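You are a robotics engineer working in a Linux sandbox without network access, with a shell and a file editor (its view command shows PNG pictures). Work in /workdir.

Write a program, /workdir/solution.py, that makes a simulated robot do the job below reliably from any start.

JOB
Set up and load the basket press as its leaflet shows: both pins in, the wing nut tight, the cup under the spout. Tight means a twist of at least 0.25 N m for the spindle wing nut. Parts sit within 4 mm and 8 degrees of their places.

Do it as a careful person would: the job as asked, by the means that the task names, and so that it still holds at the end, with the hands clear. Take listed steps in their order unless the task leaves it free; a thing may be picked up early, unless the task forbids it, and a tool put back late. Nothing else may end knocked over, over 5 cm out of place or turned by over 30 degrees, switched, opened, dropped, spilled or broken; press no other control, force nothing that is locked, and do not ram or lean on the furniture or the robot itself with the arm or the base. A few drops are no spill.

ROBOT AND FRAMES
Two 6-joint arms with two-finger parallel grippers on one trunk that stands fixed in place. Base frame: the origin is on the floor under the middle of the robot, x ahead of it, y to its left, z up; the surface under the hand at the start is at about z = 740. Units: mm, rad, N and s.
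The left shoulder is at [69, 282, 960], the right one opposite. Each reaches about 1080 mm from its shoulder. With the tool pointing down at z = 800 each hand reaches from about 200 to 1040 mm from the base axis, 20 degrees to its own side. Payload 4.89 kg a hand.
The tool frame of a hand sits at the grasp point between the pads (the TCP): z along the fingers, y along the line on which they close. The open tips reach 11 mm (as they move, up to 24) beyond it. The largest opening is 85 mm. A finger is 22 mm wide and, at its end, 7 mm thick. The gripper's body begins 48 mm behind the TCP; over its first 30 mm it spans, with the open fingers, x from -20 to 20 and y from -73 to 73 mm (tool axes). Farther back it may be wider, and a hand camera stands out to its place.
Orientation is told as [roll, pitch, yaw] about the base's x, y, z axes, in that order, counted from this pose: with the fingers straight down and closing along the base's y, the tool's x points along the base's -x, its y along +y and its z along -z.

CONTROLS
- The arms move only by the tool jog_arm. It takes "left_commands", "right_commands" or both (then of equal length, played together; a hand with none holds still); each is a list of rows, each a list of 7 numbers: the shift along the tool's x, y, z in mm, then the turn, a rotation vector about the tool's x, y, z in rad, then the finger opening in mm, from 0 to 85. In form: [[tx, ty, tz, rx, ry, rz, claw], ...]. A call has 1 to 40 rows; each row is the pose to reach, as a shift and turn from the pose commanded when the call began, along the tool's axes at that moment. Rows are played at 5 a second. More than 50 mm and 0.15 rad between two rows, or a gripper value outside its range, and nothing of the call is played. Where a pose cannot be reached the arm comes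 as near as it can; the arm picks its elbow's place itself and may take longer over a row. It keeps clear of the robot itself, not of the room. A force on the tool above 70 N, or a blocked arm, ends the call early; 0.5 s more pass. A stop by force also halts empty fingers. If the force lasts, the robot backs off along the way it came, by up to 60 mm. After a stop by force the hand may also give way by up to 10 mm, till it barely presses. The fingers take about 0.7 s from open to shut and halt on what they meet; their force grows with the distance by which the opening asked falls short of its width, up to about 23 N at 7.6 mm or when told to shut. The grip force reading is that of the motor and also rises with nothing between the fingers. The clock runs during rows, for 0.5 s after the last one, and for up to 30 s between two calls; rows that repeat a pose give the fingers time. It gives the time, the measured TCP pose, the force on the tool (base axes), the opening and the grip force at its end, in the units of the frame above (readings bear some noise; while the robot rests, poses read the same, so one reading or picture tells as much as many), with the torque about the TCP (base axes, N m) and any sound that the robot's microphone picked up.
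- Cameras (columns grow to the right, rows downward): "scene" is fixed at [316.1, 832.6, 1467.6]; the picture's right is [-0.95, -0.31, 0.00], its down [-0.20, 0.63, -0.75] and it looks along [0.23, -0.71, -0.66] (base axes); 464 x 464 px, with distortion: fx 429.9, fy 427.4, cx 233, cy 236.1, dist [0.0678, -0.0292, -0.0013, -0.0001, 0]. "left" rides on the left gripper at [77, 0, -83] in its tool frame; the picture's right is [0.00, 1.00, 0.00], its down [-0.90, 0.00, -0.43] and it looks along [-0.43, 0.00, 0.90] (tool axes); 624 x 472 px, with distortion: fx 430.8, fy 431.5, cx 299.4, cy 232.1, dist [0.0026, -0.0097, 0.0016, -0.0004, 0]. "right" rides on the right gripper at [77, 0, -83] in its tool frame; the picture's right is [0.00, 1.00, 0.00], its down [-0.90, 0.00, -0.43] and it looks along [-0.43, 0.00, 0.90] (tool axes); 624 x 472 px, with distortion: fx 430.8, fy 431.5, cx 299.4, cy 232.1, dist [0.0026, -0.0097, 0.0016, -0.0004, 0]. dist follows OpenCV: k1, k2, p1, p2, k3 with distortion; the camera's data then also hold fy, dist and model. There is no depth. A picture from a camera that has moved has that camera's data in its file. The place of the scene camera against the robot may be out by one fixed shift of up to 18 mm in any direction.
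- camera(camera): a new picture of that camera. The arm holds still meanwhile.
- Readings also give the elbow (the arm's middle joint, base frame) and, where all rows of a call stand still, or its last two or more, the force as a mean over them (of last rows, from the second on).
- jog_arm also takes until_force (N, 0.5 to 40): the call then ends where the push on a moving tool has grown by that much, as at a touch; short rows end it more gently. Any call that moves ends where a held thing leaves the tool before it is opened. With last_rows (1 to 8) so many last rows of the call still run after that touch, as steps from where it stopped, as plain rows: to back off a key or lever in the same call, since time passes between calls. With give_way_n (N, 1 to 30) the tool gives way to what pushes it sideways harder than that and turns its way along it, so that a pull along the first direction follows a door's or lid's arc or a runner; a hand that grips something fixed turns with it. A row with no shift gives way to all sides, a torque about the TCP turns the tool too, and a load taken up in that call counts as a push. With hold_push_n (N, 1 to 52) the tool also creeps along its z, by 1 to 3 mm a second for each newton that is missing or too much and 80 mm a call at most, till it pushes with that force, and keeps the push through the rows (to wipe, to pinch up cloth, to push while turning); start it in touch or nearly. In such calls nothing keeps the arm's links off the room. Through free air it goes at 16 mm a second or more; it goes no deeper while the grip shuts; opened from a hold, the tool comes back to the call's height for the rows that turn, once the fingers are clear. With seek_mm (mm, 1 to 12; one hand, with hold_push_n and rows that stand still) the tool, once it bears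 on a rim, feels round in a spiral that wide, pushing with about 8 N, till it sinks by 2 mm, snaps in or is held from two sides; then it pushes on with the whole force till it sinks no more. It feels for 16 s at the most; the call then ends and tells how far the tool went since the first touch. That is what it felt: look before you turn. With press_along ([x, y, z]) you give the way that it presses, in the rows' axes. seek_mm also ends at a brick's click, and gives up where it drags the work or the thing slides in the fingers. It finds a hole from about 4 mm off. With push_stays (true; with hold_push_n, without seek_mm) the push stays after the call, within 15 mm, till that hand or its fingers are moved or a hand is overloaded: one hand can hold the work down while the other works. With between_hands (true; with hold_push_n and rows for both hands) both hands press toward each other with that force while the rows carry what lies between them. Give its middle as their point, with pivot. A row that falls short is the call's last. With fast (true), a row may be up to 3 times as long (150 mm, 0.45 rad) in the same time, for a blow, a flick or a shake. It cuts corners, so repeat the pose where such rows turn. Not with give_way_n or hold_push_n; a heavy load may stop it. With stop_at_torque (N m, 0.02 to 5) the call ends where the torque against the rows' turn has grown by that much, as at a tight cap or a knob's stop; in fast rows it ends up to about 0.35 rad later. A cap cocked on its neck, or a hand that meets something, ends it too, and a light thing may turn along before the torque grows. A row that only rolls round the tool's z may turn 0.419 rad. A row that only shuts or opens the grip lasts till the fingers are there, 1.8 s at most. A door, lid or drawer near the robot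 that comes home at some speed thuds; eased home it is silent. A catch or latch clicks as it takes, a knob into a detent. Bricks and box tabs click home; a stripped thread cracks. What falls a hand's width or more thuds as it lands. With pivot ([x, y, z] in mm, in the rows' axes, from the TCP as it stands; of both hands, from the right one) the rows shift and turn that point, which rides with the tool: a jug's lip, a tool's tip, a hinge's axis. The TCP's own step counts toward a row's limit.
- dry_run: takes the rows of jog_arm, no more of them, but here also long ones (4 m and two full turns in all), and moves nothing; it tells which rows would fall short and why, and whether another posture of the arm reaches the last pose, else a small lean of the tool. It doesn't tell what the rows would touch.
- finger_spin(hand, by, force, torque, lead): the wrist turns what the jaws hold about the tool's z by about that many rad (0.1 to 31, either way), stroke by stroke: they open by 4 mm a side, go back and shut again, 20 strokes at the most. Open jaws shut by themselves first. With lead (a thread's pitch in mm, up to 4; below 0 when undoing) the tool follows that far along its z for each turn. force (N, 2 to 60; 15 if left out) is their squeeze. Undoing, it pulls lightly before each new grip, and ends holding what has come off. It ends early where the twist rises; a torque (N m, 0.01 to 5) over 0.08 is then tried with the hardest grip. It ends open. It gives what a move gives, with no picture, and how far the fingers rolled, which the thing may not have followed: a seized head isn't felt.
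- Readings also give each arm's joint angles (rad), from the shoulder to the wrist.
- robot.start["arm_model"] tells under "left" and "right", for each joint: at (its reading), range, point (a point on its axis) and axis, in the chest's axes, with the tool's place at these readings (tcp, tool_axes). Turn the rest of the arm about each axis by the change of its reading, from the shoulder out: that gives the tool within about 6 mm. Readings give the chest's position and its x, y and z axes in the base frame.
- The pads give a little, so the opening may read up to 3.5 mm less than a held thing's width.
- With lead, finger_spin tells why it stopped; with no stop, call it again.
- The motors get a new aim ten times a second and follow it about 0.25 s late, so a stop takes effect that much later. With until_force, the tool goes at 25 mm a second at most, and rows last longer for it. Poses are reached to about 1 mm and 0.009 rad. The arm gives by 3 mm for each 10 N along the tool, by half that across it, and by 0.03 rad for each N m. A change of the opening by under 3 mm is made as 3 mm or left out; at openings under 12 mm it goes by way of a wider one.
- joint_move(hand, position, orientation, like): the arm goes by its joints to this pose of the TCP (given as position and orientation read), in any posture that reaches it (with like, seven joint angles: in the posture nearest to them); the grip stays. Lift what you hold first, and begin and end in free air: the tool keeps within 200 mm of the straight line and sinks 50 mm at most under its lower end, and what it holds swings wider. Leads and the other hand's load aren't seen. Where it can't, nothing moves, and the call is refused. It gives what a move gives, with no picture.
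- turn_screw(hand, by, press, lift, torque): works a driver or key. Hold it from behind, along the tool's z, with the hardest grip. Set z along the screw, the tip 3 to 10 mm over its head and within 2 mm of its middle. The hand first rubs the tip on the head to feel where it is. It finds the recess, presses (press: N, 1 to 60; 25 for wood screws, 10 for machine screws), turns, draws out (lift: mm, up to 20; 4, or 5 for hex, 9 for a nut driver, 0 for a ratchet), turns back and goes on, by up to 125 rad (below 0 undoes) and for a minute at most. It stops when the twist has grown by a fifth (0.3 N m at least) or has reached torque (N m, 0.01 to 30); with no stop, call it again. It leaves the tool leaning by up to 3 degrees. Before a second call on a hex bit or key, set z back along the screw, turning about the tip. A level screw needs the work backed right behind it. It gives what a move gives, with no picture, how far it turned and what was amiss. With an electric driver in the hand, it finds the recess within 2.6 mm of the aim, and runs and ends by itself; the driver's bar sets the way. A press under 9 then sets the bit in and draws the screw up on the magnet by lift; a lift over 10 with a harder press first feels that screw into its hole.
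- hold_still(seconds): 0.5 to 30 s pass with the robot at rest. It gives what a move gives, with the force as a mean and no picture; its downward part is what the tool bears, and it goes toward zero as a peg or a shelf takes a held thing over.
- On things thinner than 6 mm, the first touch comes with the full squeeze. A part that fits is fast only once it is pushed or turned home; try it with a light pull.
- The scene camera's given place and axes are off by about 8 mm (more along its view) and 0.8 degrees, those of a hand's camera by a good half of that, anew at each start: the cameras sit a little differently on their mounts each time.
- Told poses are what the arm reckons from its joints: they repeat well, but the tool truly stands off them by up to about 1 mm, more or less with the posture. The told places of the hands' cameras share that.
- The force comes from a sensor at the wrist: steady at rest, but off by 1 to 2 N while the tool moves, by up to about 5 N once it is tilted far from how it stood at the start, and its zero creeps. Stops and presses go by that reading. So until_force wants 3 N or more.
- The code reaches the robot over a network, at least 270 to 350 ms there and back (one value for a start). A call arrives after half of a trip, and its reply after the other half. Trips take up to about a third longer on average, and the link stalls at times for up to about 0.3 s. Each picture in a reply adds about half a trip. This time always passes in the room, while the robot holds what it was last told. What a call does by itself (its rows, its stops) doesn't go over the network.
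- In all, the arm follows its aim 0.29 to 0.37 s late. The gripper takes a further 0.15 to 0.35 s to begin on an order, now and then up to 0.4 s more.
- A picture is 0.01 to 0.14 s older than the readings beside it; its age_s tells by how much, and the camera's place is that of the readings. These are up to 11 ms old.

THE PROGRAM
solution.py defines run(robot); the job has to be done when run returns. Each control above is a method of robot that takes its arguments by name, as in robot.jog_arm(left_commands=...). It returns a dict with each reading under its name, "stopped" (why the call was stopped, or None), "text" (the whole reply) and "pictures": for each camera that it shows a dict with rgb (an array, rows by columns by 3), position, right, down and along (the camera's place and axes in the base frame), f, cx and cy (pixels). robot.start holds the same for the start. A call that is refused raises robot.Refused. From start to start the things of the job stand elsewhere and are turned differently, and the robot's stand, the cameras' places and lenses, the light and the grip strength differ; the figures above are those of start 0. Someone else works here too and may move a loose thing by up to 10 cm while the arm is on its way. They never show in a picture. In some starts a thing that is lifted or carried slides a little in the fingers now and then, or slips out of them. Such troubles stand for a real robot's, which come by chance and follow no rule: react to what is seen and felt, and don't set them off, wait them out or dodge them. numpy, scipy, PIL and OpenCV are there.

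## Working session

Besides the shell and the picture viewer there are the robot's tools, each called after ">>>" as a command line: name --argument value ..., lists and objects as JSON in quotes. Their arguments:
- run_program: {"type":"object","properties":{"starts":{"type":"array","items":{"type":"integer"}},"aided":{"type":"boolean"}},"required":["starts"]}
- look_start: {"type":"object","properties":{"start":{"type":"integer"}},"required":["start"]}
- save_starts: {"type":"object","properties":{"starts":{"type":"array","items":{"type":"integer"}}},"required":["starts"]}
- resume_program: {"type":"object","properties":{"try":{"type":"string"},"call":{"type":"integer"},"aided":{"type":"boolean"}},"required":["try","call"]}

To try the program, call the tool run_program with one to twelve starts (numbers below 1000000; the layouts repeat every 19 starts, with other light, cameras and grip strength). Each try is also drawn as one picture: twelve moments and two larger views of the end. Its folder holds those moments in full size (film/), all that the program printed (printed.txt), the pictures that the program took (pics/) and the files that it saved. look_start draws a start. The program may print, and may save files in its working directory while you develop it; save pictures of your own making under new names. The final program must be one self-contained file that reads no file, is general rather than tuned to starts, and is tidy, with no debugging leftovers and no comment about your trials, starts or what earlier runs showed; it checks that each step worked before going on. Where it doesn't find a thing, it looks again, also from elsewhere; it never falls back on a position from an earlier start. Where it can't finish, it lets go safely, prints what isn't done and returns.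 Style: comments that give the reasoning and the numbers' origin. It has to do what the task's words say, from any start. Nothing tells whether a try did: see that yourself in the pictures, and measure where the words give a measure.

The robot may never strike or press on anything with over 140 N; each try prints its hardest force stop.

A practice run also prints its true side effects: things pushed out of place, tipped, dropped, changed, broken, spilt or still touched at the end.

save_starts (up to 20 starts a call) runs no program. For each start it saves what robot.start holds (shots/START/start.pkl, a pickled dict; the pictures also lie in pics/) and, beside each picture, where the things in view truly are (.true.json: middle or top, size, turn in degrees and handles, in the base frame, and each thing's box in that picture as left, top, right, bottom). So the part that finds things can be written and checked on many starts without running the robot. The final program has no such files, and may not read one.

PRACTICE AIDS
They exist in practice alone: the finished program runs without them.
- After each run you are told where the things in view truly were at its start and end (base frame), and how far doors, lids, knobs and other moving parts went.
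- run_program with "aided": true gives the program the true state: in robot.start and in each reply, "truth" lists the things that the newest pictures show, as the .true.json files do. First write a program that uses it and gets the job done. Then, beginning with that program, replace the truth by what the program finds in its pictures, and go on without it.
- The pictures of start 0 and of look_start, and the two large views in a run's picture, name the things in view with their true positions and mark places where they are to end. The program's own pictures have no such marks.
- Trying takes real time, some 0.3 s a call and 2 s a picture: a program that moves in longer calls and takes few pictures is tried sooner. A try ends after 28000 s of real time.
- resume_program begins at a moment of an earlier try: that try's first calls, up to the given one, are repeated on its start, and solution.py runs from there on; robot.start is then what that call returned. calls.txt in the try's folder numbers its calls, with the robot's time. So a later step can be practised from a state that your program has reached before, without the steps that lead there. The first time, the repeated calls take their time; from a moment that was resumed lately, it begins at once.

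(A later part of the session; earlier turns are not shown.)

>>> run_program --starts '[78,81,77,82,69,71,74,75,65,67,70,76]' --aided true

```text
start 78: the program ran to its end; ended at 0 s after 0 calls; force stops 0; side effects: none; picture: runs/018_start78/film.png
truly, at the start (base frame, mm): black-hooped basket half middle [709.0, -287.0, 776.0], turned 91.0 degrees; silver-hooped basket half middle [808.0, -275.0, 776.0], turned -89.0 degrees; basket pin middle [908.0, 146.0, 747.0], turned -115.0 degrees; mash bag middle [886.0, -267.0, 766.0], turned 89.0 degrees; half-moon board middle [979.0, -188.0, 747.0], turned 117.0 degrees; press block middle [730.0, 85.0, 753.0], turned -137.0 degrees; basket pin middle [798.0, 295.0, 747.0], turned 30.0 degrees; mash bag middle [965.0, -405.0, 766.0], turned 29.0 degrees; half-moon board middle [1047.0, 39.0, 747.0], turned -94.0 degrees; press block middle [780.0, 185.0, 753.0], turned -28.0 degrees; thrust plate middle [1030.0, 178.0, 751.0], turned 34.0 degrees; must cup middle [755.0, -425.0, 761.0], turned 136.0 degrees; spindle wing nut middle [597.0, 312.0, 752.0], turned 34.0 degrees; cork ring middle [530.0, 435.0, 749.0], turned 90.0 degrees; press leaflet middle [539.0, -58.0, 873.0], turned 88.0 degrees; pin block middle [685.0, 255.0, 751.0], turned 90.0 degrees
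truly, at the end (base frame, mm): black-hooped basket half middle [709.0, -287.0, 776.0], turned 91.0 degrees; silver-hooped basket half middle [808.0, -275.0, 776.0], turned -89.0 degrees; basket pin middle [908.0, 146.0, 747.0], turned -115.0 degrees; mash bag middle [886.0, -267.0, 766.0], turned 89.0 degrees; half-moon board middle [979.0, -188.0, 747.0], turned 117.0 degrees; press block middle [730.0, 85.0, 753.0], turned -137.0 degrees; basket pin middle [798.0, 295.0, 747.0], turned 30.0 degrees; mash bag middle [965.0, -405.0, 766.0], turned 29.0 degrees; half-moon board middle [1047.0, 39.0, 747.0], turned -94.0 degrees; press block middle [780.0, 185.0, 753.0], turned -28.0 degrees; thrust plate middle [1030.0, 178.0, 751.0], turned 34.0 degrees; must cup middle [755.0, -425.0, 761.0], turned 136.0 degrees; spindle wing nut middle [597.0, 312.0, 752.0], turned 34.0 degrees; cork ring middle [530.0, 435.0, 749.0], turned 90.0 degrees; press leaflet middle [539.0, -58.0, 873.0], turned 88.0 degrees; pin block middle [685.0, 255.0, 751.0], turned 90.0 degrees
Traceback (most recent call last):
  File "solution.py", line 2335, in run
    try: _run(robot)
         ~~~~^^^^^^^
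  File "solution.py", line 2213, in run
    job.survey()
    ~~~~~~~~~~^^
  File "solution.py", line 2283, in g
    t = _time.process_time(); r = f(*a, **k); say(name, show(a, r), f'({_time.process_time()-t:.1f}s)'); return r
                                  ~^^^^^^^^^
  File "solution.py", line 2266, in g
    try: return f(*a, **k)
                ~^^^^^^^^^
  File "solution.py", line 1651, in survey
    guesses = Chart(views, *AREA, world.table).matches(THE_PRESS, THE_PRESS.rests[0])[:1]
              ~~~~~~~~~~~~~~~~~~~~~~~~~~~~~~~~~~~~~~~~^^^^^^^^^^^^^^^^^^^^^^^^^^^^^^^
  File "solution.py", line 712, in matches
    best, yaws = best_turns(maps, rest.points, doubled, kind.cell, rest.period)
                 ~~~~~~~~~~^^^^^^^^^^^^^^^^^^^^^^^^^^^^^^^^^^^^^^^^^^^^^^^^^^^^
  File "solution.py", line 661, in best_turns
    maps = {z: cv2.copyMakeBorder(field, *[half] * 4, cv2.BORDER_CONSTANT) for z, field in maps.items()}
               ~~~~~~~~~~~~~~~~~~^^^^^^^^^^^^^^^^^^^^^^^^^^^^^^^^^^^^^^^^^
cv2.error: OpenCV(4.12.0) :-1: error: (-5:Bad argument) in function 'copyMakeBorder'
> Overload resolution failed:
>  - src is not a numpy array, neither a scalar
>  - Expected Ptr<cv::UMat> for argument 'src'

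start 81: the program ran to its end; ended at 0 s after 0 calls; force stops 0; side effects: none; picture: runs/018_start81/film.png
truly, at the start (base frame, mm): black-hooped basket half middle [902.0, 182.0, 776.0], turned -91.0 degrees; silver-hooped basket half middle [804.0, 161.0, 776.0], turned 89.0 degrees; basket pin middle [925.0, -478.0, 747.0], turned -149.0 degrees; mash bag middle [662.0, 130.0, 766.0], turned -62.0 degrees; half-moon board middle [638.0, -33.0, 747.0], turned -17.0 degrees; press block middle [753.0, -264.0, 753.0], turned 173.0 degrees; basket pin middle [851.0, -191.0, 747.0], turned -82.0 degrees; mash bag middle [719.0, 272.0, 766.0], turned -99.0 degrees; half-moon board middle [625.0, -339.0, 747.0], turned -10.0 degrees; press block middle [641.0, -194.0, 753.0], turned 144.0 degrees; thrust plate middle [826.0, -375.0, 751.0], turned -63.0 degrees; must cup middle [642.0, 270.0, 761.0], turned 78.0 degrees; spindle wing nut middle [814.0, -258.0, 752.0], turned -132.0 degrees; siphon leaflet middle [771.0, -660.0, 873.0], turned 90.0 degrees; pin block middle [915.0, -355.0, 751.0], turned -90.0 degrees
truly, at the end (base frame, mm): black-hooped basket half middle [902.0, 182.0, 776.0], turned -91.0 degrees; silver-hooped basket half middle [804.0, 161.0, 776.0], turned 89.0 degrees; basket pin middle [925.0, -478.0, 747.0], turned -149.0 degrees; mash bag middle [662.0, 130.0, 766.0], turned -62.0 degrees; half-moon board middle [638.0, -33.0, 747.0], turned -17.0 degrees; press block middle [753.0, -264.0, 753.0], turned 173.0 degrees; basket pin middle [851.0, -191.0, 747.0], turned -82.0 degrees; mash bag middle [719.0, 272.0, 766.0], turned -99.0 degrees; half-moon board middle [625.0, -339.0, 747.0], turned -10.0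 degrees; press block middle [641.0, -194.0, 753.0], turned 144.0 degrees; thrust plate middle [826.0, -375.0, 751.0], turned -63.0 degrees; must cup middle [642.0, 270.0, 761.0], turned 78.0 degrees; spindle wing nut middle [814.0, -258.0, 752.0], turned -132.0 degrees; siphon leaflet middle [771.0, -660.0, 873.0], turned 90.0 degrees; pin block middle [915.0, -355.0, 751.0], turned -90.0 degrees
Traceback (most recent call last):
  File "solution.py", line 2335, in run
    try: _run(robot)
         ~~~~^^^^^^^
  File "solution.py", line 2213, in run
    job.survey()
    ~~~~~~~~~~^^
  File "solution.py", line 2283, in g
    t = _time.process_time(); r = f(*a, **k); say(name, show(a, r), f'({_time.process_time()-t:.1f}s)'); return r
                                  ~^^^^^^^^^
  File "solution.py", line 2266, in g
    try: return f(*a, **k)
                ~^^^^^^^^^
  File "solution.py", line 1651, in survey
    guesses = Chart(views, *AREA, world.table).matches(THE_PRESS, THE_PRESS.rests[0])[:1]
              ~~~~~~~~~~~~~~~~~~~~~~~~~~~~~~~~~~~~~~~~^^^^^^^^^^^^^^^^^^^^^^^^^^^^^^^
  File "solution.py", line 712, in matches
    best, yaws = best_turns(maps, rest.points, doubled, kind.cell, rest.period)
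                 ~~~~~~~~~~^^^^^^^^^^^^^^^^^^^^^^^^^^^^^^^^^^^^^^^^^^^^^^^^^^^^
  File "solution.py", line 661, in best_turns
    maps = {z: cv2.copyMakeBorder(field, *[half] * 4, cv2.BORDER_CONSTANT) for z, field in maps.items()}
               ~~~~~~~~~~~~~~~~~~^^^^^^^^^^^^^^^^^^^^^^^^^^^^^^^^^^^^^^^^^
cv2.error: OpenCV(4.12.0) :-1: error: (-5:Bad argument) in function 'copyMakeBorder'
> Overload resolution failed:
>  - src is not a numpy array, neither a scalar
>  - Expected Ptr<cv::UMat> for argument 'src'

start 77: the program ran to its end; ended at 0 s after 0 calls; force stops 0; side effects: none; picture: runs/018_start77/film.png
truly, at the start (base frame, mm): black-hooped basket half middle [704.0, 279.0, 776.0], turned 89.0 degrees; silver-hooped basket half middle [556.0, 144.0, 776.0], turned 165.0 degrees; basket pin middle [751.0, -79.0, 747.0], turned -137.0 degrees; mash bag middle [396.0, 89.0, 766.0], turned -62.0 degrees; half-moon board middle [418.0, -214.0, 747.0], turned 25.0 degrees; press block middle [477.0, -407.0, 753.0], turned -108.0 degrees; basket pin middle [658.0, -322.0, 747.0], turned 145.0 degrees; mash bag middle [530.0, 275.0, 766.0], turned -73.0 degrees; half-moon board middle [407.0, -66.0, 747.0], turned 39.0 degrees; press block middle [404.0, -294.0, 753.0], turned -82.0 degrees; thrust plate middle [588.0, -310.0, 751.0], turned -2.0 degrees; must cup middle [385.0, 268.0, 761.0], turned -30.0 degrees; spindle wing nut middle [803.0, -351.0, 752.0], turned 42.0 degrees; pin block middle [715.0, -355.0, 751.0], turned -90.0 degrees
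truly, at the end (base frame, mm): black-hooped basket half middle [704.0, 279.0, 776.0], turned 89.0 degrees; silver-hooped basket half middle [556.0, 144.0, 776.0], turned 165.0 degrees; basket pin middle [751.0, -79.0, 747.0], turned -137.0 degrees; mash bag middle [396.0, 89.0, 766.0], turned -62.0 degrees; half-moon board middle [418.0, -214.0, 747.0], turned 25.0 degrees; press block middle [477.0, -407.0, 753.0], turned -108.0 degrees; basket pin middle [658.0, -322.0, 747.0], turned 145.0 degrees; mash bag middle [530.0, 275.0, 766.0], turned -73.0 degrees; half-moon board middle [407.0, -66.0, 747.0], turned 39.0 degrees; press block middle [404.0, -294.0, 753.0], turned -82.0 degrees; thrust plate middle [588.0, -310.0, 751.0], turned -2.0 degrees; must cup middle [385.0, 268.0, 761.0], turned -30.0 degrees; spindle wing nut middle [803.0, -351.0, 752.0], turned 42.0 degrees; pin block middle [715.0, -355.0, 751.0], turned -90.0 degrees
Traceback (most recent call last):
  File "solution.py", line 2335, in run
    try: _run(robot)
         ~~~~^^^^^^^
  File "solution.py", line 2213, in run
    job.survey()
    ~~~~~~~~~~^^
  File "solution.py", line 2283, in g
    t = _time.process_time(); r = f(*a, **k); say(name, show(a, r), f'({_time.process_time()-t:.1f}s)'); return r
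                                  ~^^^^^^^^^
  File "solution.py", line 2266, in g
    try: return f(*a, **k)
                ~^^^^^^^^^
  File "solution.py", line 1651, in survey
    guesses = Chart(views, *AREA, world.table).matches(THE_PRESS, THE_PRESS.rests[0])[:1]
              ~~~~~~~~~~~~~~~~~~~~~~~~~~~~~~~~~~~~~~~~^^^^^^^^^^^^^^^^^^^^^^^^^^^^^^^
  File "solution.py", line 712, in matches
    best, yaws = best_turns(maps, rest.points, doubled, kind.cell, rest.period)
                 ~~~~~~~~~~^^^^^^^^^^^^^^^^^^^^^^^^^^^^^^^^^^^^^^^^^^^^^^^^^^^^
  File "solution.py", line 661, in best_turns
    maps = {z: cv2.copyMakeBorder(field, *[half] * 4, cv2.BORDER_CONSTANT) for z, field in maps.items()}
               ~~~~~~~~~~~~~~~~~~^^^^^^^^^^^^^^^^^^^^^^^^^^^^^^^^^^^^^^^^^
cv2.error: OpenCV(4.12.0) :-1: error: (-5:Bad argument) in function 'copyMakeBorder'
> Overload resolution failed:
>  - src is not a numpy array, neither a scalar
>  - Expected Ptr<cv::UMat> for argument 'src'

start 82: the program ran to its end; ended at 0 s after 0 calls; force stops 0; side effects: none; picture: runs/018_start82/film.png
truly, at the start (base frame, mm): black-hooped basket half middle [715.0, 215.0, 776.0], turned -88.0 degrees; silver-hooped basket half middle [592.0, 245.0, 776.0], turned 116.0 degrees; basket pin middle [651.0, -207.0, 747.0], turned -31.0 degrees; mash bag middle [411.0, 145.0, 766.0], turned 15.0 degrees; half-moon board middle [374.0, -189.0, 747.0], turned 11.0 degrees; press block middle [663.0, -139.0, 753.0], turned 90.0 degrees; basket pin middle [680.0, -109.0, 747.0], turned -103.0 degrees; mash bag middle [465.0, 257.0, 766.0], turned 116.0 degrees; half-moon board middle [475.0, -310.0, 747.0], turned 101.0 degrees; press block middle [352.0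, 54.0, 753.0], turned -55.0 degrees; thrust plate middle [853.0, -321.0, 751.0], turned 152.0 degrees; must cup middle [780.0, 405.0, 761.0], turned -171.0 degrees; spindle wing nut middle [553.0, -188.0, 752.0], turned -64.0 degrees; thrust collar middle [495.0, 475.0, 744.0], turned -90.0 degrees; thrust collar middle [577.0, 475.0, 744.0], turned -90.0 degrees
truly, at the end (base frame, mm): black-hooped basket half middle [715.0, 215.0, 776.0], turned -88.0 degrees; silver-hooped basket half middle [592.0, 245.0, 776.0], turned 116.0 degrees; basket pin middle [651.0, -207.0, 747.0], turned -31.0 degrees; mash bag middle [411.0, 145.0, 766.0], turned 15.0 degrees; half-moon board middle [374.0, -189.0, 747.0], turned 11.0 degrees; press block middle [663.0, -139.0, 753.0], turned 90.0 degrees; basket pin middle [680.0, -109.0, 747.0], turned -103.0 degrees; mash bag middle [465.0, 257.0, 766.0], turned 116.0 degrees; half-moon board middle [475.0, -310.0, 747.0], turned 101.0 degrees; press block middle [352.0, 54.0, 753.0], turned -55.0 degrees; thrust plate middle [853.0, -321.0, 751.0], turned 152.0 degrees; must cup middle [780.0, 405.0, 761.0], turned -171.0 degrees; spindle wing nut middle [553.0, -188.0, 752.0], turned -64.0 degrees; thrust collar middle [495.0, 475.0, 744.0], turned -90.0 degrees; thrust collar middle [577.0, 475.0, 744.0], turned -90.0 degrees
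Traceback (most recent call last):
  File "solution.py", line 2335, in run
    try: _run(robot)
         ~~~~^^^^^^^
  File "solution.py", line 2213, in run
    job.survey()
    ~~~~~~~~~~^^
  File "solution.py", line 2283, in g
    t = _time.process_time(); r = f(*a, **k); say(name, show(a, r), f'({_time.process_time()-t:.1f}s)'); return r
                                  ~^^^^^^^^^
  File "solution.py", line 2266, in g
    try: return f(*a, **k)
                ~^^^^^^^^^
  File "solution.py", line 1651, in survey
    guesses = Chart(views, *AREA, world.table).matches(THE_PRESS, THE_PRESS.rests[0])[:1]
              ~~~~~~~~~~~~~~~~~~~~~~~~~~~~~~~~~~~~~~~~^^^^^^^^^^^^^^^^^^^^^^^^^^^^^^^
  File "solution.py", line 712, in matches
    best, yaws = best_turns(maps, rest.points, doubled, kind.cell, rest.period)
                 ~~~~~~~~~~^^^^^^^^^^^^^^^^^^^^^^^^^^^^^^^^^^^^^^^^^^^^^^^^^^^^
  File "solution.py", line 661, in best_turns
    maps = {z: cv2.copyMakeBorder(field, *[half] * 4, cv2.BORDER_CONSTANT) for z, field in maps.items()}
               ~~~~~~~~~~~~~~~~~~^^^^^^^^^^^^^^^^^^^^^^^^^^^^^^^^^^^^^^^^^
cv2.error: OpenCV(4.12.0) :-1: error: (-5:Bad argument) in function 'copyMakeBorder'
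> Overload resolution failed:
>  - src is not a numpy array, neither a scalar
>  - Expected Ptr<cv::UMat> for argument 'src'

start 69: the program ran to its end; ended at 0 s after 0 calls; force stops 0; side effects: none; picture: runs/018_start69/film.png
truly, at the start (base frame, mm): black-hooped basket half middle [890.0, 473.0, 776.0], turned -177.0 degrees; silver-hooped basket half middle [753.0, 281.0, 776.0], turned -170.0 degrees; basket pin middle [659.0, -232.0, 747.0], turned 13.0 degrees; mash bag middle [492.0, 204.0, 766.0], turned -101.0 degrees; half-moon board middle [645.0, -69.0, 747.0], turned 178.0 degrees; press block middle [481.0, 60.0, 753.0], turned -28.0 degrees; basket pin middle [812.0, -23.0, 747.0], turned 109.0 degrees; mash bag middle [596.0, 280.0, 766.0], turned -60.0 degrees; half-moon board middle [484.0, -260.0, 747.0], turned -50.0 degrees; press block middle [527.0, -55.0, 753.0], turned -27.0 degrees; thrust plate middle [821.0, -104.0, 751.0], turned -113.0 degrees; must cup middle [649.0, 424.0, 761.0], turned 161.0 degrees; spindle wing nut middle [944.0, -166.0, 752.0], turned -114.0 degrees
truly, at the end (base frame, mm): black-hooped basket half middle [890.0, 473.0, 776.0], turned -177.0 degrees; silver-hooped basket half middle [753.0, 281.0, 776.0], turned -170.0 degrees; basket pin middle [659.0, -232.0, 747.0], turned 13.0 degrees; mash bag middle [492.0, 204.0, 766.0], turned -101.0 degrees; half-moon board middle [645.0, -69.0, 747.0], turned 178.0 degrees; press block middle [481.0, 60.0, 753.0], turned -28.0 degrees; basket pin middle [812.0, -23.0, 747.0], turned 109.0 degrees; mash bag middle [596.0, 280.0, 766.0], turned -60.0 degrees; half-moon board middle [484.0, -260.0, 747.0], turned -50.0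 degrees; press block middle [527.0, -55.0, 753.0], turned -27.0 degrees; thrust plate middle [821.0, -104.0, 751.0], turned -113.0 degrees; must cup middle [649.0, 424.0, 761.0], turned 161.0 degrees; spindle wing nut middle [944.0, -166.0, 752.0], turned -114.0 degrees
Traceback (most recent call last):
  File "solution.py", line 2335, in run
    try: _run(robot)
         ~~~~^^^^^^^
  File "solution.py", line 2213, in run
    job.survey()
    ~~~~~~~~~~^^
  File "solution.py", line 2283, in g
    t = _time.process_time(); r = f(*a, **k); say(name, show(a, r), f'({_time.process_time()-t:.1f}s)'); return r
                                  ~^^^^^^^^^
  File "solution.py", line 2266, in g
    try: return f(*a, **k)
                ~^^^^^^^^^
  File "solution.py", line 1651, in survey
    guesses = Chart(views, *AREA, world.table).matches(THE_PRESS, THE_PRESS.rests[0])[:1]
              ~~~~~~~~~~~~~~~~~~~~~~~~~~~~~~~~~~~~~~~~^^^^^^^^^^^^^^^^^^^^^^^^^^^^^^^
  File "solution.py", line 712, in matches
    best, yaws = best_turns(maps, rest.points, doubled, kind.cell, rest.period)
                 ~~~~~~~~~~^^^^^^^^^^^^^^^^^^^^^^^^^^^^^^^^^^^^^^^^^^^^^^^^^^^^
  File "solution.py", line 661, in best_turns
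    maps = {z: cv2.copyMakeBorder(field, *[half] * 4, cv2.BORDER_CONSTANT) for z, field in maps.items()}
               ~~~~~~~~~~~~~~~~~~^^^^^^^^^^^^^^^^^^^^^^^^^^^^^^^^^^^^^^^^^
cv2.error: OpenCV(4.12.0) :-1: error: (-5:Bad argument) in function 'copyMakeBorder'
> Overload resolution failed:
>  - src is not a numpy array, neither a scalar
>  - Expected Ptr<cv::UMat> for argument 'src'

start 71: the program ran to its end; ended at 0 s after 0 calls; force stops 0; side effects: none; picture: runs/018_start71/film.png
truly, at the start (base frame, mm): black-hooped basket half middle [386.0, 358.0, 776.0], turned 86.0 degrees; silver-hooped basket half middle [633.0, 301.0, 776.0], turned 144.0 degrees; basket pin middle [514.0, -34.0, 747.0], turned 63.0 degrees; mash bag middle [592.0, 460.0, 766.0], turned 73.0 degrees; half-moon board middle [504.0, -141.0, 747.0], turned 82.0 degrees; press block middle [695.0, -40.0, 753.0], turned -70.0 degrees; basket pin middle [548.0, -293.0, 746.0], turned 25.0 degrees; mash bag middle [413.0, 142.0, 766.0], turned 68.0 degrees; half-moon board middle [407.0, 2.0, 747.0], turned 131.0 degrees; press block middle [667.0, -136.0, 753.0], turned 101.0 degrees; thrust plate middle [635.0, -219.0, 751.0], turned 41.0 degrees; must cup middle [695.0, 490.0, 761.0], turned 170.0 degrees; spindle wing nut middle [938.0, -222.0, 752.0], turned -150.0 degrees
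truly, at the end (base frame, mm): black-hooped basket half middle [386.0, 358.0, 776.0], turned 86.0 degrees; silver-hooped basket half middle [633.0, 301.0, 776.0], turned 144.0 degrees; basket pin middle [514.0, -34.0, 747.0], turned 63.0 degrees; mash bag middle [592.0, 460.0, 766.0], turned 73.0 degrees; half-moon board middle [504.0, -141.0, 747.0], turned 82.0 degrees; press block middle [695.0, -40.0, 753.0], turned -70.0 degrees; basket pin middle [548.0, -293.0, 746.0], turned 25.0 degrees; mash bag middle [413.0, 142.0, 766.0], turned 68.0 degrees; half-moon board middle [407.0, 2.0, 747.0], turned 131.0 degrees; press block middle [667.0, -136.0, 753.0], turned 101.0 degrees; thrust plate middle [635.0, -219.0, 751.0], turned 41.0 degrees; must cup middle [695.0, 490.0, 761.0], turned 170.0 degrees; spindle wing nut middle [938.0, -222.0, 752.0], turned -150.0 degrees
Traceback (most recent call last):
  File "solution.py", line 2335, in run
    try: _run(robot)
         ~~~~^^^^^^^
  File "solution.py", line 2213, in run
    job.survey()
    ~~~~~~~~~~^^
  File "solution.py", line 2283, in g
    t = _time.process_time(); r = f(*a, **k); say(name, show(a, r), f'({_time.process_time()-t:.1f}s)'); return r
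                                  ~^^^^^^^^^
  File "solution.py", line 2266, in g
    try: return f(*a, **k)
                ~^^^^^^^^^
  File "solution.py", line 1651, in survey
    guesses = Chart(views, *AREA, world.table).matches(THE_PRESS, THE_PRESS.rests[0])[:1]
              ~~~~~~~~~~~~~~~~~~~~~~~~~~~~~~~~~~~~~~~~^^^^^^^^^^^^^^^^^^^^^^^^^^^^^^^
  File "solution.py", line 712, in matches
    best, yaws = best_turns(maps, rest.points, doubled, kind.cell, rest.period)
                 ~~~~~~~~~~^^^^^^^^^^^^^^^^^^^^^^^^^^^^^^^^^^^^^^^^^^^^^^^^^^^^
  File "solution.py", line 661, in best_turns
    maps = {z: cv2.copyMakeBorder(field, *[half] * 4, cv2.BORDER_CONSTANT) for z, field in maps.items()}
               ~~~~~~~~~~~~~~~~~~^^^^^^^^^^^^^^^^^^^^^^^^^^^^^^^^^^^^^^^^^
cv2.error: OpenCV(4.12.0) :-1: error: (-5:Bad argument) in function 'copyMakeBorder'
> Overload resolution failed:
>  - src is not a numpy array, neither a scalar
>  - Expected Ptr<cv::UMat> for argument 'src'

start 74: the program ran to its end; ended at 0 s after 0 calls; force stops 0; side effects: none; picture: runs/018_start74/film.png
truly, at the start (base frame, mm): black-hooped basket half middle [609.0, 220.0, 776.0], turned -169.0 degrees; silver-hooped basket half middle [380.0, 24.0, 776.0], turned 170.0 degrees; basket pin middle [634.0, -227.0, 747.0], turned 19.0 degrees; mash bag middle [416.0, 160.0, 766.0], turned -141.0 degrees; half-moon board middle [462.0, -122.0, 747.0], turned -119.0 degrees; press block middle [627.0, -130.0, 753.0], turned -157.0 degrees; basket pin middle [741.0, -26.0, 747.0], turned 168.0 degrees; mash bag middle [358.0, 283.0, 766.0], turned -64.0 degrees; half-moon board middle [441.0, -279.0, 747.0], turned 41.0 degrees; press block middle [813.0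, -251.0, 753.0], turned -34.0 degrees; thrust plate middle [725.0, -358.0, 751.0], turned 76.0 degrees; must cup middle [557.0, 363.0, 761.0], turned -140.0 degrees; spindle wing nut middle [732.0, -85.0, 752.0], turned 59.0 degrees; pin block middle [715.0, -255.0, 751.0], turned -90.0 degrees; star nut middle [639.0, 525.0, 750.0], turned -90.0 degrees; siphon leaflet middle [571.0, -560.0, 873.0], turned 90.0 degrees
truly, at the end (base frame, mm): black-hooped basket half middle [609.0, 220.0, 776.0], turned -169.0 degrees; silver-hooped basket half middle [380.0, 24.0, 776.0], turned 170.0 degrees; basket pin middle [634.0, -227.0, 747.0], turned 19.0 degrees; mash bag middle [416.0, 160.0, 766.0], turned -141.0 degrees; half-moon board middle [462.0, -122.0, 747.0], turned -119.0 degrees; press block middle [627.0, -130.0, 753.0], turned -157.0 degrees; basket pin middle [741.0, -26.0, 747.0], turned 168.0 degrees; mash bag middle [358.0, 283.0, 766.0], turned -64.0 degrees; half-moon board middle [441.0, -279.0, 747.0], turned 41.0 degrees; press block middle [813.0, -251.0, 753.0], turned -34.0 degrees; thrust plate middle [725.0, -358.0, 751.0], turned 76.0 degrees; must cup middle [557.0, 363.0, 761.0], turned -140.0 degrees; spindle wing nut middle [732.0, -85.0, 752.0], turned 59.0 degrees; pin block middle [715.0, -255.0, 751.0], turned -90.0 degrees; star nut middle [639.0, 525.0, 750.0], turned -90.0 degrees; siphon leaflet middle [571.0, -560.0, 873.0], turned 90.0 degrees
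Traceback (most recent call last):
  File "solution.py", line 2335, in run
    try: _run(robot)
         ~~~~^^^^^^^
  File "solution.py", line 2213, in run
    job.survey()
    ~~~~~~~~~~^^
  File "solution.py", line 2283, in g
    t = _time.process_time(); r = f(*a, **k); say(name, show(a, r), f'({_time.process_time()-t:.1f}s)'); return r
                                  ~^^^^^^^^^
  File "solution.py", line 2266, in g
    try: return f(*a, **k)
                ~^^^^^^^^^
  File "solution.py", line 1651, in survey
    guesses = Chart(views, *AREA, world.table).matches(THE_PRESS, THE_PRESS.rests[0])[:1]
              ~~~~~~~~~~~~~~~~~~~~~~~~~~~~~~~~~~~~~~~~^^^^^^^^^^^^^^^^^^^^^^^^^^^^^^^
  File "solution.py", line 712, in matches
    best, yaws = best_turns(maps, rest.points, doubled, kind.cell, rest.period)
                 ~~~~~~~~~~^^^^^^^^^^^^^^^^^^^^^^^^^^^^^^^^^^^^^^^^^^^^^^^^^^^^
  File "solution.py", line 661, in best_turns
    maps = {z: cv2.copyMakeBorder(field, *[half] * 4, cv2.BORDER_CONSTANT) for z, field in maps.items()}
               ~~~~~~~~~~~~~~~~~~^^^^^^^^^^^^^^^^^^^^^^^^^^^^^^^^^^^^^^^^^
cv2.error: OpenCV(4.12.0) :-1: error: (-5:Bad argument) in function 'copyMakeBorder'
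> Overload resolution failed:
>  - src is not a numpy array, neither a scalar
>  - Expected Ptr<cv::UMat> for argument 'src'

start 75: the program ran to its end; ended at 0 s after 0 calls; force stops 0; side effects: none; picture: runs/018_start75/film.png
truly, at the start (base frame, mm): black-hooped basket half middle [710.0, 190.0, 776.0], turned 90.0 degrees; silver-hooped basket half middle [589.0, 135.0, 776.0], turned -67.0 degrees; basket pin middle [685.0, -320.0, 747.0], turned -168.0 degrees; mash bag middle [413.0, 46.0, 766.0], turned 85.0 degrees; half-moon board middle [518.0, -224.0, 747.0], turned -80.0 degrees; press block middle [600.0, -234.0, 753.0], turned -23.0 degrees; basket pin middle [736.0, -82.0, 750.0], turned 131.0 degrees; mash bag middle [445.0, 201.0, 766.0], turned -37.0 degrees; half-moon board middle [486.0, -348.0, 747.0], turned -152.0 degrees; press block middle [409.0, -130.0, 753.0], turned -163.0 degrees; thrust plate middle [612.0, -387.0, 751.0], turned 77.0 degrees; must cup middle [528.0, 373.0, 761.0], turned 177.0 degrees; spindle wing nut middle [706.0, -231.0, 752.0], turned -51.0 degrees; pin block middle [715.0, -355.0, 751.0], turned -90.0 degrees; star nut middle [639.0, 425.0, 750.0], turned -90.0 degrees; thrust collar middle [577.0, 425.0, 744.0], turned -90.0 degrees
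truly, at the end (base frame, mm): black-hooped basket half middle [710.0, 190.0, 776.0], turned 90.0 degrees; silver-hooped basket half middle [589.0, 135.0, 776.0], turned -67.0 degrees; basket pin middle [685.0, -320.0, 747.0], turned -168.0 degrees; mash bag middle [413.0, 46.0, 766.0], turned 85.0 degrees; half-moon board middle [518.0, -224.0, 747.0], turned -80.0 degrees; press block middle [600.0, -234.0, 753.0], turned -23.0 degrees; basket pin middle [736.0, -82.0, 750.0], turned 131.0 degrees; mash bag middle [445.0, 201.0, 766.0], turned -37.0 degrees; half-moon board middle [486.0, -348.0, 747.0], turned -152.0 degrees; press block middle [409.0, -130.0, 753.0], turned -163.0 degrees; thrust plate middle [612.0, -387.0, 751.0], turned 77.0 degrees; must cup middle [528.0, 373.0, 761.0], turned 177.0 degrees; spindle wing nut middle [706.0, -231.0, 752.0], turned -51.0 degrees; pin block middle [715.0, -355.0, 751.0], turned -90.0 degrees; star nut middle [639.0, 425.0, 750.0], turned -90.0 degrees; thrust collar middle [577.0, 425.0, 744.0], turned -90.0 degrees
Traceback (most recent call last):
  File "solution.py", line 2335, in run
    try: _run(robot)
         ~~~~^^^^^^^
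  File "solution.py", line 2213, in run
    job.survey()
    ~~~~~~~~~~^^
  File "solution.py", line 2283, in g
    t = _time.process_time(); r = f(*a, **k); say(name, show(a, r), f'({_time.process_time()-t:.1f}s)'); return r
                                  ~^^^^^^^^^
  File "solution.py", line 2266, in g
    try: return f(*a, **k)
                ~^^^^^^^^^
  File "solution.py", line 1651, in survey
    guesses = Chart(views, *AREA, world.table).matches(THE_PRESS, THE_PRESS.rests[0])[:1]
              ~~~~~~~~~~~~~~~~~~~~~~~~~~~~~~~~~~~~~~~~^^^^^^^^^^^^^^^^^^^^^^^^^^^^^^^
  File "solution.py", line 712, in matches
    best, yaws = best_turns(maps, rest.points, doubled, kind.cell, rest.period)
                 ~~~~~~~~~~^^^^^^^^^^^^^^^^^^^^^^^^^^^^^^^^^^^^^^^^^^^^^^^^^^^^
  File "solution.py", line 661, in best_turns
    maps = {z: cv2.copyMakeBorder(field, *[half] * 4, cv2.BORDER_CONSTANT) for z, field in maps.items()}
               ~~~~~~~~~~~~~~~~~~^^^^^^^^^^^^^^^^^^^^^^^^^^^^^^^^^^^^^^^^^
cv2.error: OpenCV(4.12.0) :-1: error: (-5:Bad argument) in function 'copyMakeBorder'
> Overload resolution failed:
>  - src is not a numpy array, neither a scalar
>  - Expected Ptr<cv::UMat> for argument 'src'

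start 65: the program ran to its end; ended at 0 s after 0 calls; force stops 0; side effects: none; picture: runs/018_start65/film.png
truly, at the start (base frame, mm): black-hooped basket half middle [718.0, 295.0, 776.0], turned -92.0 degrees; silver-hooped basket half middle [567.0, 341.0, 776.0], turned -95.0 degrees; basket pin middle [712.0, -60.0, 747.0], turned 119.0 degrees; mash bag middle [430.0, 347.0, 766.0], turned -137.0 degrees; half-moon board middle [431.0, 238.0, 747.0], turned -9.0 degrees; press block middle [454.0, 41.0, 753.0], turned -10.0 degrees; basket pin middle [759.0, -292.0, 747.0], turned 91.0 degrees; mash bag middle [392.0, 509.0, 766.0], turned -4.0 degrees; half-moon board middle [322.0, -73.0, 747.0], turned 86.0 degrees; press block middle [824.0, -301.0, 753.0], turned 169.0 degrees; thrust plate middle [380.0, 65.0, 751.0], turned -89.0 degrees; must cup middle [643.0, 480.0, 761.0], turned -109.0 degrees; spindle wing nut middle [597.0, -148.0, 752.0], turned 109.0 degrees; pin block middle [715.0, -205.0, 751.0], turned -90.0 degrees; siphon leaflet middle [571.0, -510.0, 873.0], turned 90.0 degrees
truly, at the end (base frame, mm): black-hooped basket half middle [718.0, 295.0, 776.0], turned -92.0 degrees; silver-hooped basket half middle [567.0, 341.0, 776.0], turned -95.0 degrees; basket pin middle [712.0, -60.0, 747.0], turned 119.0 degrees; mash bag middle [430.0, 347.0, 766.0], turned -137.0 degrees; half-moon board middle [431.0, 238.0, 747.0], turned -9.0 degrees; press block middle [454.0, 41.0, 753.0], turned -10.0 degrees; basket pin middle [759.0, -292.0, 747.0], turned 91.0 degrees; mash bag middle [392.0, 509.0, 766.0], turned -4.0 degrees; half-moon board middle [322.0, -73.0, 747.0], turned 86.0 degrees; press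 block middle [824.0, -301.0, 753.0], turned 169.0 degrees; thrust plate middle [380.0, 65.0, 751.0], turned -89.0 degrees; must cup middle [643.0, 480.0, 761.0], turned -109.0 degrees; spindle wing nut middle [597.0, -148.0, 752.0], turned 109.0 degrees; pin block middle [715.0, -205.0, 751.0], turned -90.0 degrees; siphon leaflet middle [571.0, -510.0, 873.0], turned 90.0 degrees
Traceback (most recent call last):
  File "solution.py", line 2335, in run
    try: _run(robot)
         ~~~~^^^^^^^
  File "solution.py", line 2213, in run
    job.survey()
    ~~~~~~~~~~^^
  File "solution.py", line 2283, in g
    t = _time.process_time(); r = f(*a, **k); say(name, show(a, r), f'({_time.process_time()-t:.1f}s)'); return r
                                  ~^^^^^^^^^
  File "solution.py", line 2266, in g
    try: return f(*a, **k)
                ~^^^^^^^^^
  File "solution.py", line 1651, in survey
    guesses = Chart(views, *AREA, world.table).matches(THE_PRESS, THE_PRESS.rests[0])[:1]
              ~~~~~~~~~~~~~~~~~~~~~~~~~~~~~~~~~~~~~~~~^^^^^^^^^^^^^^^^^^^^^^^^^^^^^^^
  File "solution.py", line 712, in matches
    best, yaws = best_turns(maps, rest.points, doubled, kind.cell, rest.period)
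                 ~~~~~~~~~~^^^^^^^^^^^^^^^^^^^^^^^^^^^^^^^^^^^^^^^^^^^^^^^^^^^^
  File "solution.py", line 661, in best_turns
    maps = {z: cv2.copyMakeBorder(field, *[half] * 4, cv2.BORDER_CONSTANT) for z, field in maps.items()}
               ~~~~~~~~~~~~~~~~~~^^^^^^^^^^^^^^^^^^^^^^^^^^^^^^^^^^^^^^^^^
cv2.error: OpenCV(4.12.0) :-1: error: (-5:Bad argument) in function 'copyMakeBorder'
> Overload resolution failed:
>  - src is not a numpy array, neither a scalar
>  - Expected Ptr<cv::UMat> for argument 'src'

start 67: the program ran to its end; ended at 0 s after 0 calls; force stops 0; side effects: none; picture: runs/018_start67/film.png
truly, at the start (base frame, mm): black-hooped basket half middle [741.0, 208.0, 776.0], turned -87.0 degrees; silver-hooped basket half middle [628.0, 230.0, 776.0], turned 73.0 degrees; basket pin middle [728.0, -156.0, 747.0], turned 53.0 degrees; mash bag middle [468.0, 227.0, 766.0], turned -24.0 degrees; half-moon board middle [462.0, 68.0, 747.0], turned -86.0 degrees; press block middle [779.0, -203.0, 753.0], turned -1.0 degrees; basket pin middle [693.0, -257.0, 747.0], turned 59.0 degrees; mash bag middle [639.0, 384.0, 766.0], turned 16.0 degrees; half-moon board middle [475.0, -288.0, 747.0], turned 54.0 degrees; press block middle [637.0, -185.0, 753.0], turned -111.0 degrees; thrust plate middle [604.0, -283.0, 751.0], turned -141.0 degrees; must cup middle [869.0, 293.0, 761.0], turned -10.0 degrees; spindle wing nut middle [910.0, -322.0, 752.0], turned -10.0 degrees; siphon leaflet middle [621.0, -610.0, 873.0], turned 90.0 degrees; pin block middle [765.0, -305.0, 751.0], turned -90.0 degrees
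truly, at the end (base frame, mm): black-hooped basket half middle [741.0, 208.0, 776.0], turned -87.0 degrees; silver-hooped basket half middle [628.0, 230.0, 776.0], turned 73.0 degrees; basket pin middle [728.0, -156.0, 747.0], turned 53.0 degrees; mash bag middle [468.0, 227.0, 766.0], turned -24.0 degrees; half-moon board middle [462.0, 68.0, 747.0], turned -86.0 degrees; press block middle [779.0, -203.0, 753.0], turned -1.0 degrees; basket pin middle [693.0, -257.0, 747.0], turned 59.0 degrees; mash bag middle [639.0, 384.0, 766.0], turned 16.0 degrees; half-moon board middle [475.0, -288.0, 747.0], turned 54.0 degrees; press block middle [637.0, -185.0, 753.0], turned -111.0 degrees; thrust plate middle [604.0, -283.0, 751.0], turned -141.0 degrees; must cup middle [869.0, 293.0, 761.0], turned -10.0 degrees; spindle wing nut middle [910.0, -322.0, 752.0], turned -10.0 degrees; siphon leaflet middle [621.0, -610.0, 873.0], turned 90.0 degrees; pin block middle [765.0, -305.0, 751.0], turned -90.0 degrees
Traceback (most recent call last):
  File "solution.py", line 2335, in run
    try: _run(robot)
         ~~~~^^^^^^^
  File "solution.py", line 2213, in run
    job.survey()
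    ~~~~~~~~~~^^
  File "solution.py", line 2283, in g
    t = _time.process_time(); r = f(*a, **k); say(name, show(a, r), f'({_time.process_time()-t:.1f}s)'); return r
                                  ~^^^^^^^^^
  File "solution.py", line 2266, in g
    try: return f(*a, **k)
                ~^^^^^^^^^
  File "solution.py", line 1651, in survey
    guesses = Chart(views, *AREA, world.table).matches(THE_PRESS, THE_PRESS.rests[0])[:1]
              ~~~~~~~~~~~~~~~~~~~~~~~~~~~~~~~~~~~~~~~~^^^^^^^^^^^^^^^^^^^^^^^^^^^^^^^
  File "solution.py", line 712, in matches
    best, yaws = best_turns(maps, rest.points, doubled, kind.cell, rest.period)
                 ~~~~~~~~~~^^^^^^^^^^^^^^^^^^^^^^^^^^^^^^^^^^^^^^^^^^^^^^^^^^^^
  File "solution.py", line 661, in best_turns
    maps = {z: cv2.copyMakeBorder(field, *[half] * 4, cv2.BORDER_CONSTANT) for z, field in maps.items()}
               ~~~~~~~~~~~~~~~~~~^^^^^^^^^^^^^^^^^^^^^^^^^^^^^^^^^^^^^^^^^
cv2.error: OpenCV(4.12.0) :-1: error: (-5:Bad argument) in function 'copyMakeBorder'
> Overload resolution failed:
>  - src is not a numpy array, neither a scalar
>  - Expected Ptr<cv::UMat> for argument 'src'

start 70: the program ran to its end; ended at 0 s after 0 calls; force stops 0; side effects: none; picture: runs/018_start70/film.png
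truly, at the start (base frame, mm): black-hooped basket half middle [751.0, 342.0, 776.0], turned -86.0 degrees; silver-hooped basket half middle [589.0, 288.0, 776.0], turned 67.0 degrees; basket pin middle [889.0, -233.0, 747.0], turned 23.0 degrees; mash bag middle [478.0, 73.0, 766.0], turned -56.0 degrees; half-moon board middle [620.0, -24.0, 747.0], turned 31.0 degrees; press block middle [482.0, -103.0, 753.0], turned -18.0 degrees; basket pin middle [831.0, -272.0, 747.0], turned -166.0 degrees; mash bag middle [428.0, 247.0, 766.0], turned -41.0 degrees; half-moon board middle [634.0, -230.0, 747.0], turned 25.0 degrees; press block middle [594.0, -136.0, 753.0], turned -93.0 degrees; thrust plate middle [860.0, -113.0, 751.0], turned 120.0 degrees; must cup middle [707.0, 517.0, 761.0], turned -85.0 degrees; spindle wing nut middle [746.0, -73.0, 752.0], turned 72.0 degrees; siphon leaflet middle [621.0, -510.0, 873.0], turned 90.0 degrees; pin block middle [765.0, -205.0, 751.0], turned -90.0 degrees
truly, at the end (base frame, mm): black-hooped basket half middle [751.0, 342.0, 776.0], turned -86.0 degrees; silver-hooped basket half middle [589.0, 288.0, 776.0], turned 67.0 degrees; basket pin middle [889.0, -233.0, 747.0], turned 23.0 degrees; mash bag middle [478.0, 73.0, 766.0], turned -56.0 degrees; half-moon board middle [620.0, -24.0, 747.0], turned 31.0 degrees; press block middle [482.0, -103.0, 753.0], turned -18.0 degrees; basket pin middle [831.0, -272.0, 747.0], turned -166.0 degrees; mash bag middle [428.0, 247.0, 766.0], turned -41.0 degrees; half-moon board middle [634.0, -230.0, 747.0], turned 25.0 degrees; press block middle [594.0, -136.0, 753.0], turned -93.0 degrees; thrust plate middle [860.0, -113.0, 751.0], turned 120.0 degrees; must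 cup middle [707.0, 517.0, 761.0], turned -85.0 degrees; spindle wing nut middle [746.0, -73.0, 752.0], turned 72.0 degrees; siphon leaflet middle [621.0, -510.0, 873.0], turned 90.0 degrees; pin block middle [765.0, -205.0, 751.0], turned -90.0 degrees
Traceback (most recent call last):
  File "solution.py", line 2335, in run
    try: _run(robot)
         ~~~~^^^^^^^
  File "solution.py", line 2213, in run
    job.survey()
    ~~~~~~~~~~^^
  File "solution.py", line 2283, in g
    t = _time.process_time(); r = f(*a, **k); say(name, show(a, r), f'({_time.process_time()-t:.1f}s)'); return r
                                  ~^^^^^^^^^
  File "solution.py", line 2266, in g
    try: return f(*a, **k)
                ~^^^^^^^^^
  File "solution.py", line 1651, in survey
    guesses = Chart(views, *AREA, world.table).matches(THE_PRESS, THE_PRESS.rests[0])[:1]
              ~~~~~~~~~~~~~~~~~~~~~~~~~~~~~~~~~~~~~~~~^^^^^^^^^^^^^^^^^^^^^^^^^^^^^^^
  File "solution.py", line 712, in matches
    best, yaws = best_turns(maps, rest.points, doubled, kind.cell, rest.period)
                 ~~~~~~~~~~^^^^^^^^^^^^^^^^^^^^^^^^^^^^^^^^^^^^^^^^^^^^^^^^^^^^
  File "solution.py", line 661, in best_turns
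    maps = {z: cv2.copyMakeBorder(field, *[half] * 4, cv2.BORDER_CONSTANT) for z, field in maps.items()}
               ~~~~~~~~~~~~~~~~~~^^^^^^^^^^^^^^^^^^^^^^^^^^^^^^^^^^^^^^^^^
cv2.error: OpenCV(4.12.0) :-1: error: (-5:Bad argument) in function 'copyMakeBorder'
> Overload resolution failed:
>  - src is not a numpy array, neither a scalar
>  - Expected Ptr<cv::UMat> for argument 'src'

start 76: the program ran to its end; ended at 0 s after 0 calls; force stops 0; side effects: none; picture: runs/018_start76/film.png
truly, at the start (base frame, mm): black-hooped basket half middle [758.0, 398.0, 776.0], turned -54.0 degrees; silver-hooped basket half middle [613.0, 275.0, 776.0], turned 85.0 degrees; basket pin middle [798.0, -199.0, 747.0], turned -80.0 degrees; mash bag middle [494.0, 273.0, 766.0], turned -139.0 degrees; half-moon board middle [517.0, -110.0, 747.0], turned -90.0 degrees; press block middle [364.0, 52.0, 753.0], turned 55.0 degrees; basket pin middle [496.0, -271.0, 747.0], turned 52.0 degrees; mash bag middle [405.0, 446.0, 766.0], turned 180.0 degrees; half-moon board middle [409.0, -186.0, 747.0], turned -22.0 degrees; press block middle [436.0, -92.0, 753.0], turned 141.0 degrees; thrust plate middle [603.0, -199.0, 751.0], turned -15.0 degrees; must cup middle [576.0, 452.0, 761.0], turned 137.0 degrees; spindle wing nut middle [638.0, -101.0, 752.0], turned -62.0 degrees; pin block middle [715.0, -255.0, 751.0], turned -90.0 degrees; press leaflet middle [878.0, 63.0, 873.0], turned -89.0 degrees; star nut middle [639.0, 525.0, 750.0], turned -90.0 degrees
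truly, at the end (base frame, mm): black-hooped basket half middle [758.0, 398.0, 776.0], turned -54.0 degrees; silver-hooped basket half middle [613.0, 275.0, 776.0], turned 85.0 degrees; basket pin middle [798.0, -199.0, 747.0], turned -80.0 degrees; mash bag middle [494.0, 273.0, 766.0], turned -139.0 degrees; half-moon board middle [517.0, -110.0, 747.0], turned -90.0 degrees; press block middle [364.0, 52.0, 753.0], turned 55.0 degrees; basket pin middle [496.0, -271.0, 747.0], turned 52.0 degrees; mash bag middle [405.0, 446.0, 766.0], turned 180.0 degrees; half-moon board middle [409.0, -186.0, 747.0], turned -22.0 degrees; press block middle [436.0, -92.0, 753.0], turned 141.0 degrees; thrust plate middle [603.0, -199.0, 751.0], turned -15.0 degrees; must cup middle [576.0, 452.0, 761.0], turned 137.0 degrees; spindle wing nut middle [638.0, -101.0, 752.0], turned -62.0 degrees; pin block middle [715.0, -255.0, 751.0], turned -90.0 degrees; press leaflet middle [878.0, 63.0, 873.0], turned -89.0 degrees; star nut middle [639.0, 525.0, 750.0], turned -90.0 degrees
Traceback (most recent call last):
  File "solution.py", line 2335, in run
    try: _run(robot)
         ~~~~^^^^^^^
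  File "solution.py", line 2213, in run
    job.survey()
    ~~~~~~~~~~^^
  File "solution.py", line 2283, in g
    t = _time.process_time(); r = f(*a, **k); say(name, show(a, r), f'({_time.process_time()-t:.1f}s)'); return r
                                  ~^^^^^^^^^
  File "solution.py", line 2266, in g
    try: return f(*a, **k)
                ~^^^^^^^^^
  File "solution.py", line 1651, in survey
    guesses = Chart(views, *AREA, world.table).matches(THE_PRESS, THE_PRESS.rests[0])[:1]
              ~~~~~~~~~~~~~~~~~~~~~~~~~~~~~~~~~~~~~~~~^^^^^^^^^^^^^^^^^^^^^^^^^^^^^^^
  File "solution.py", line 712, in matches
    best, yaws = best_turns(maps, rest.points, doubled, kind.cell, rest.period)
                 ~~~~~~~~~~^^^^^^^^^^^^^^^^^^^^^^^^^^^^^^^^^^^^^^^^^^^^^^^^^^^^
  File "solution.py", line 661, in best_turns
    maps = {z: cv2.copyMakeBorder(field, *[half] * 4, cv2.BORDER_CONSTANT) for z, field in maps.items()}
               ~~~~~~~~~~~~~~~~~~^^^^^^^^^^^^^^^^^^^^^^^^^^^^^^^^^^^^^^^^^
cv2.error: OpenCV(4.12.0) :-1: error: (-5:Bad argument) in function 'copyMakeBorder'
> Overload resolution failed:
>  - src is not a numpy array, neither a scalar
>  - Expected Ptr<cv::UMat> for argument 'src'
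```

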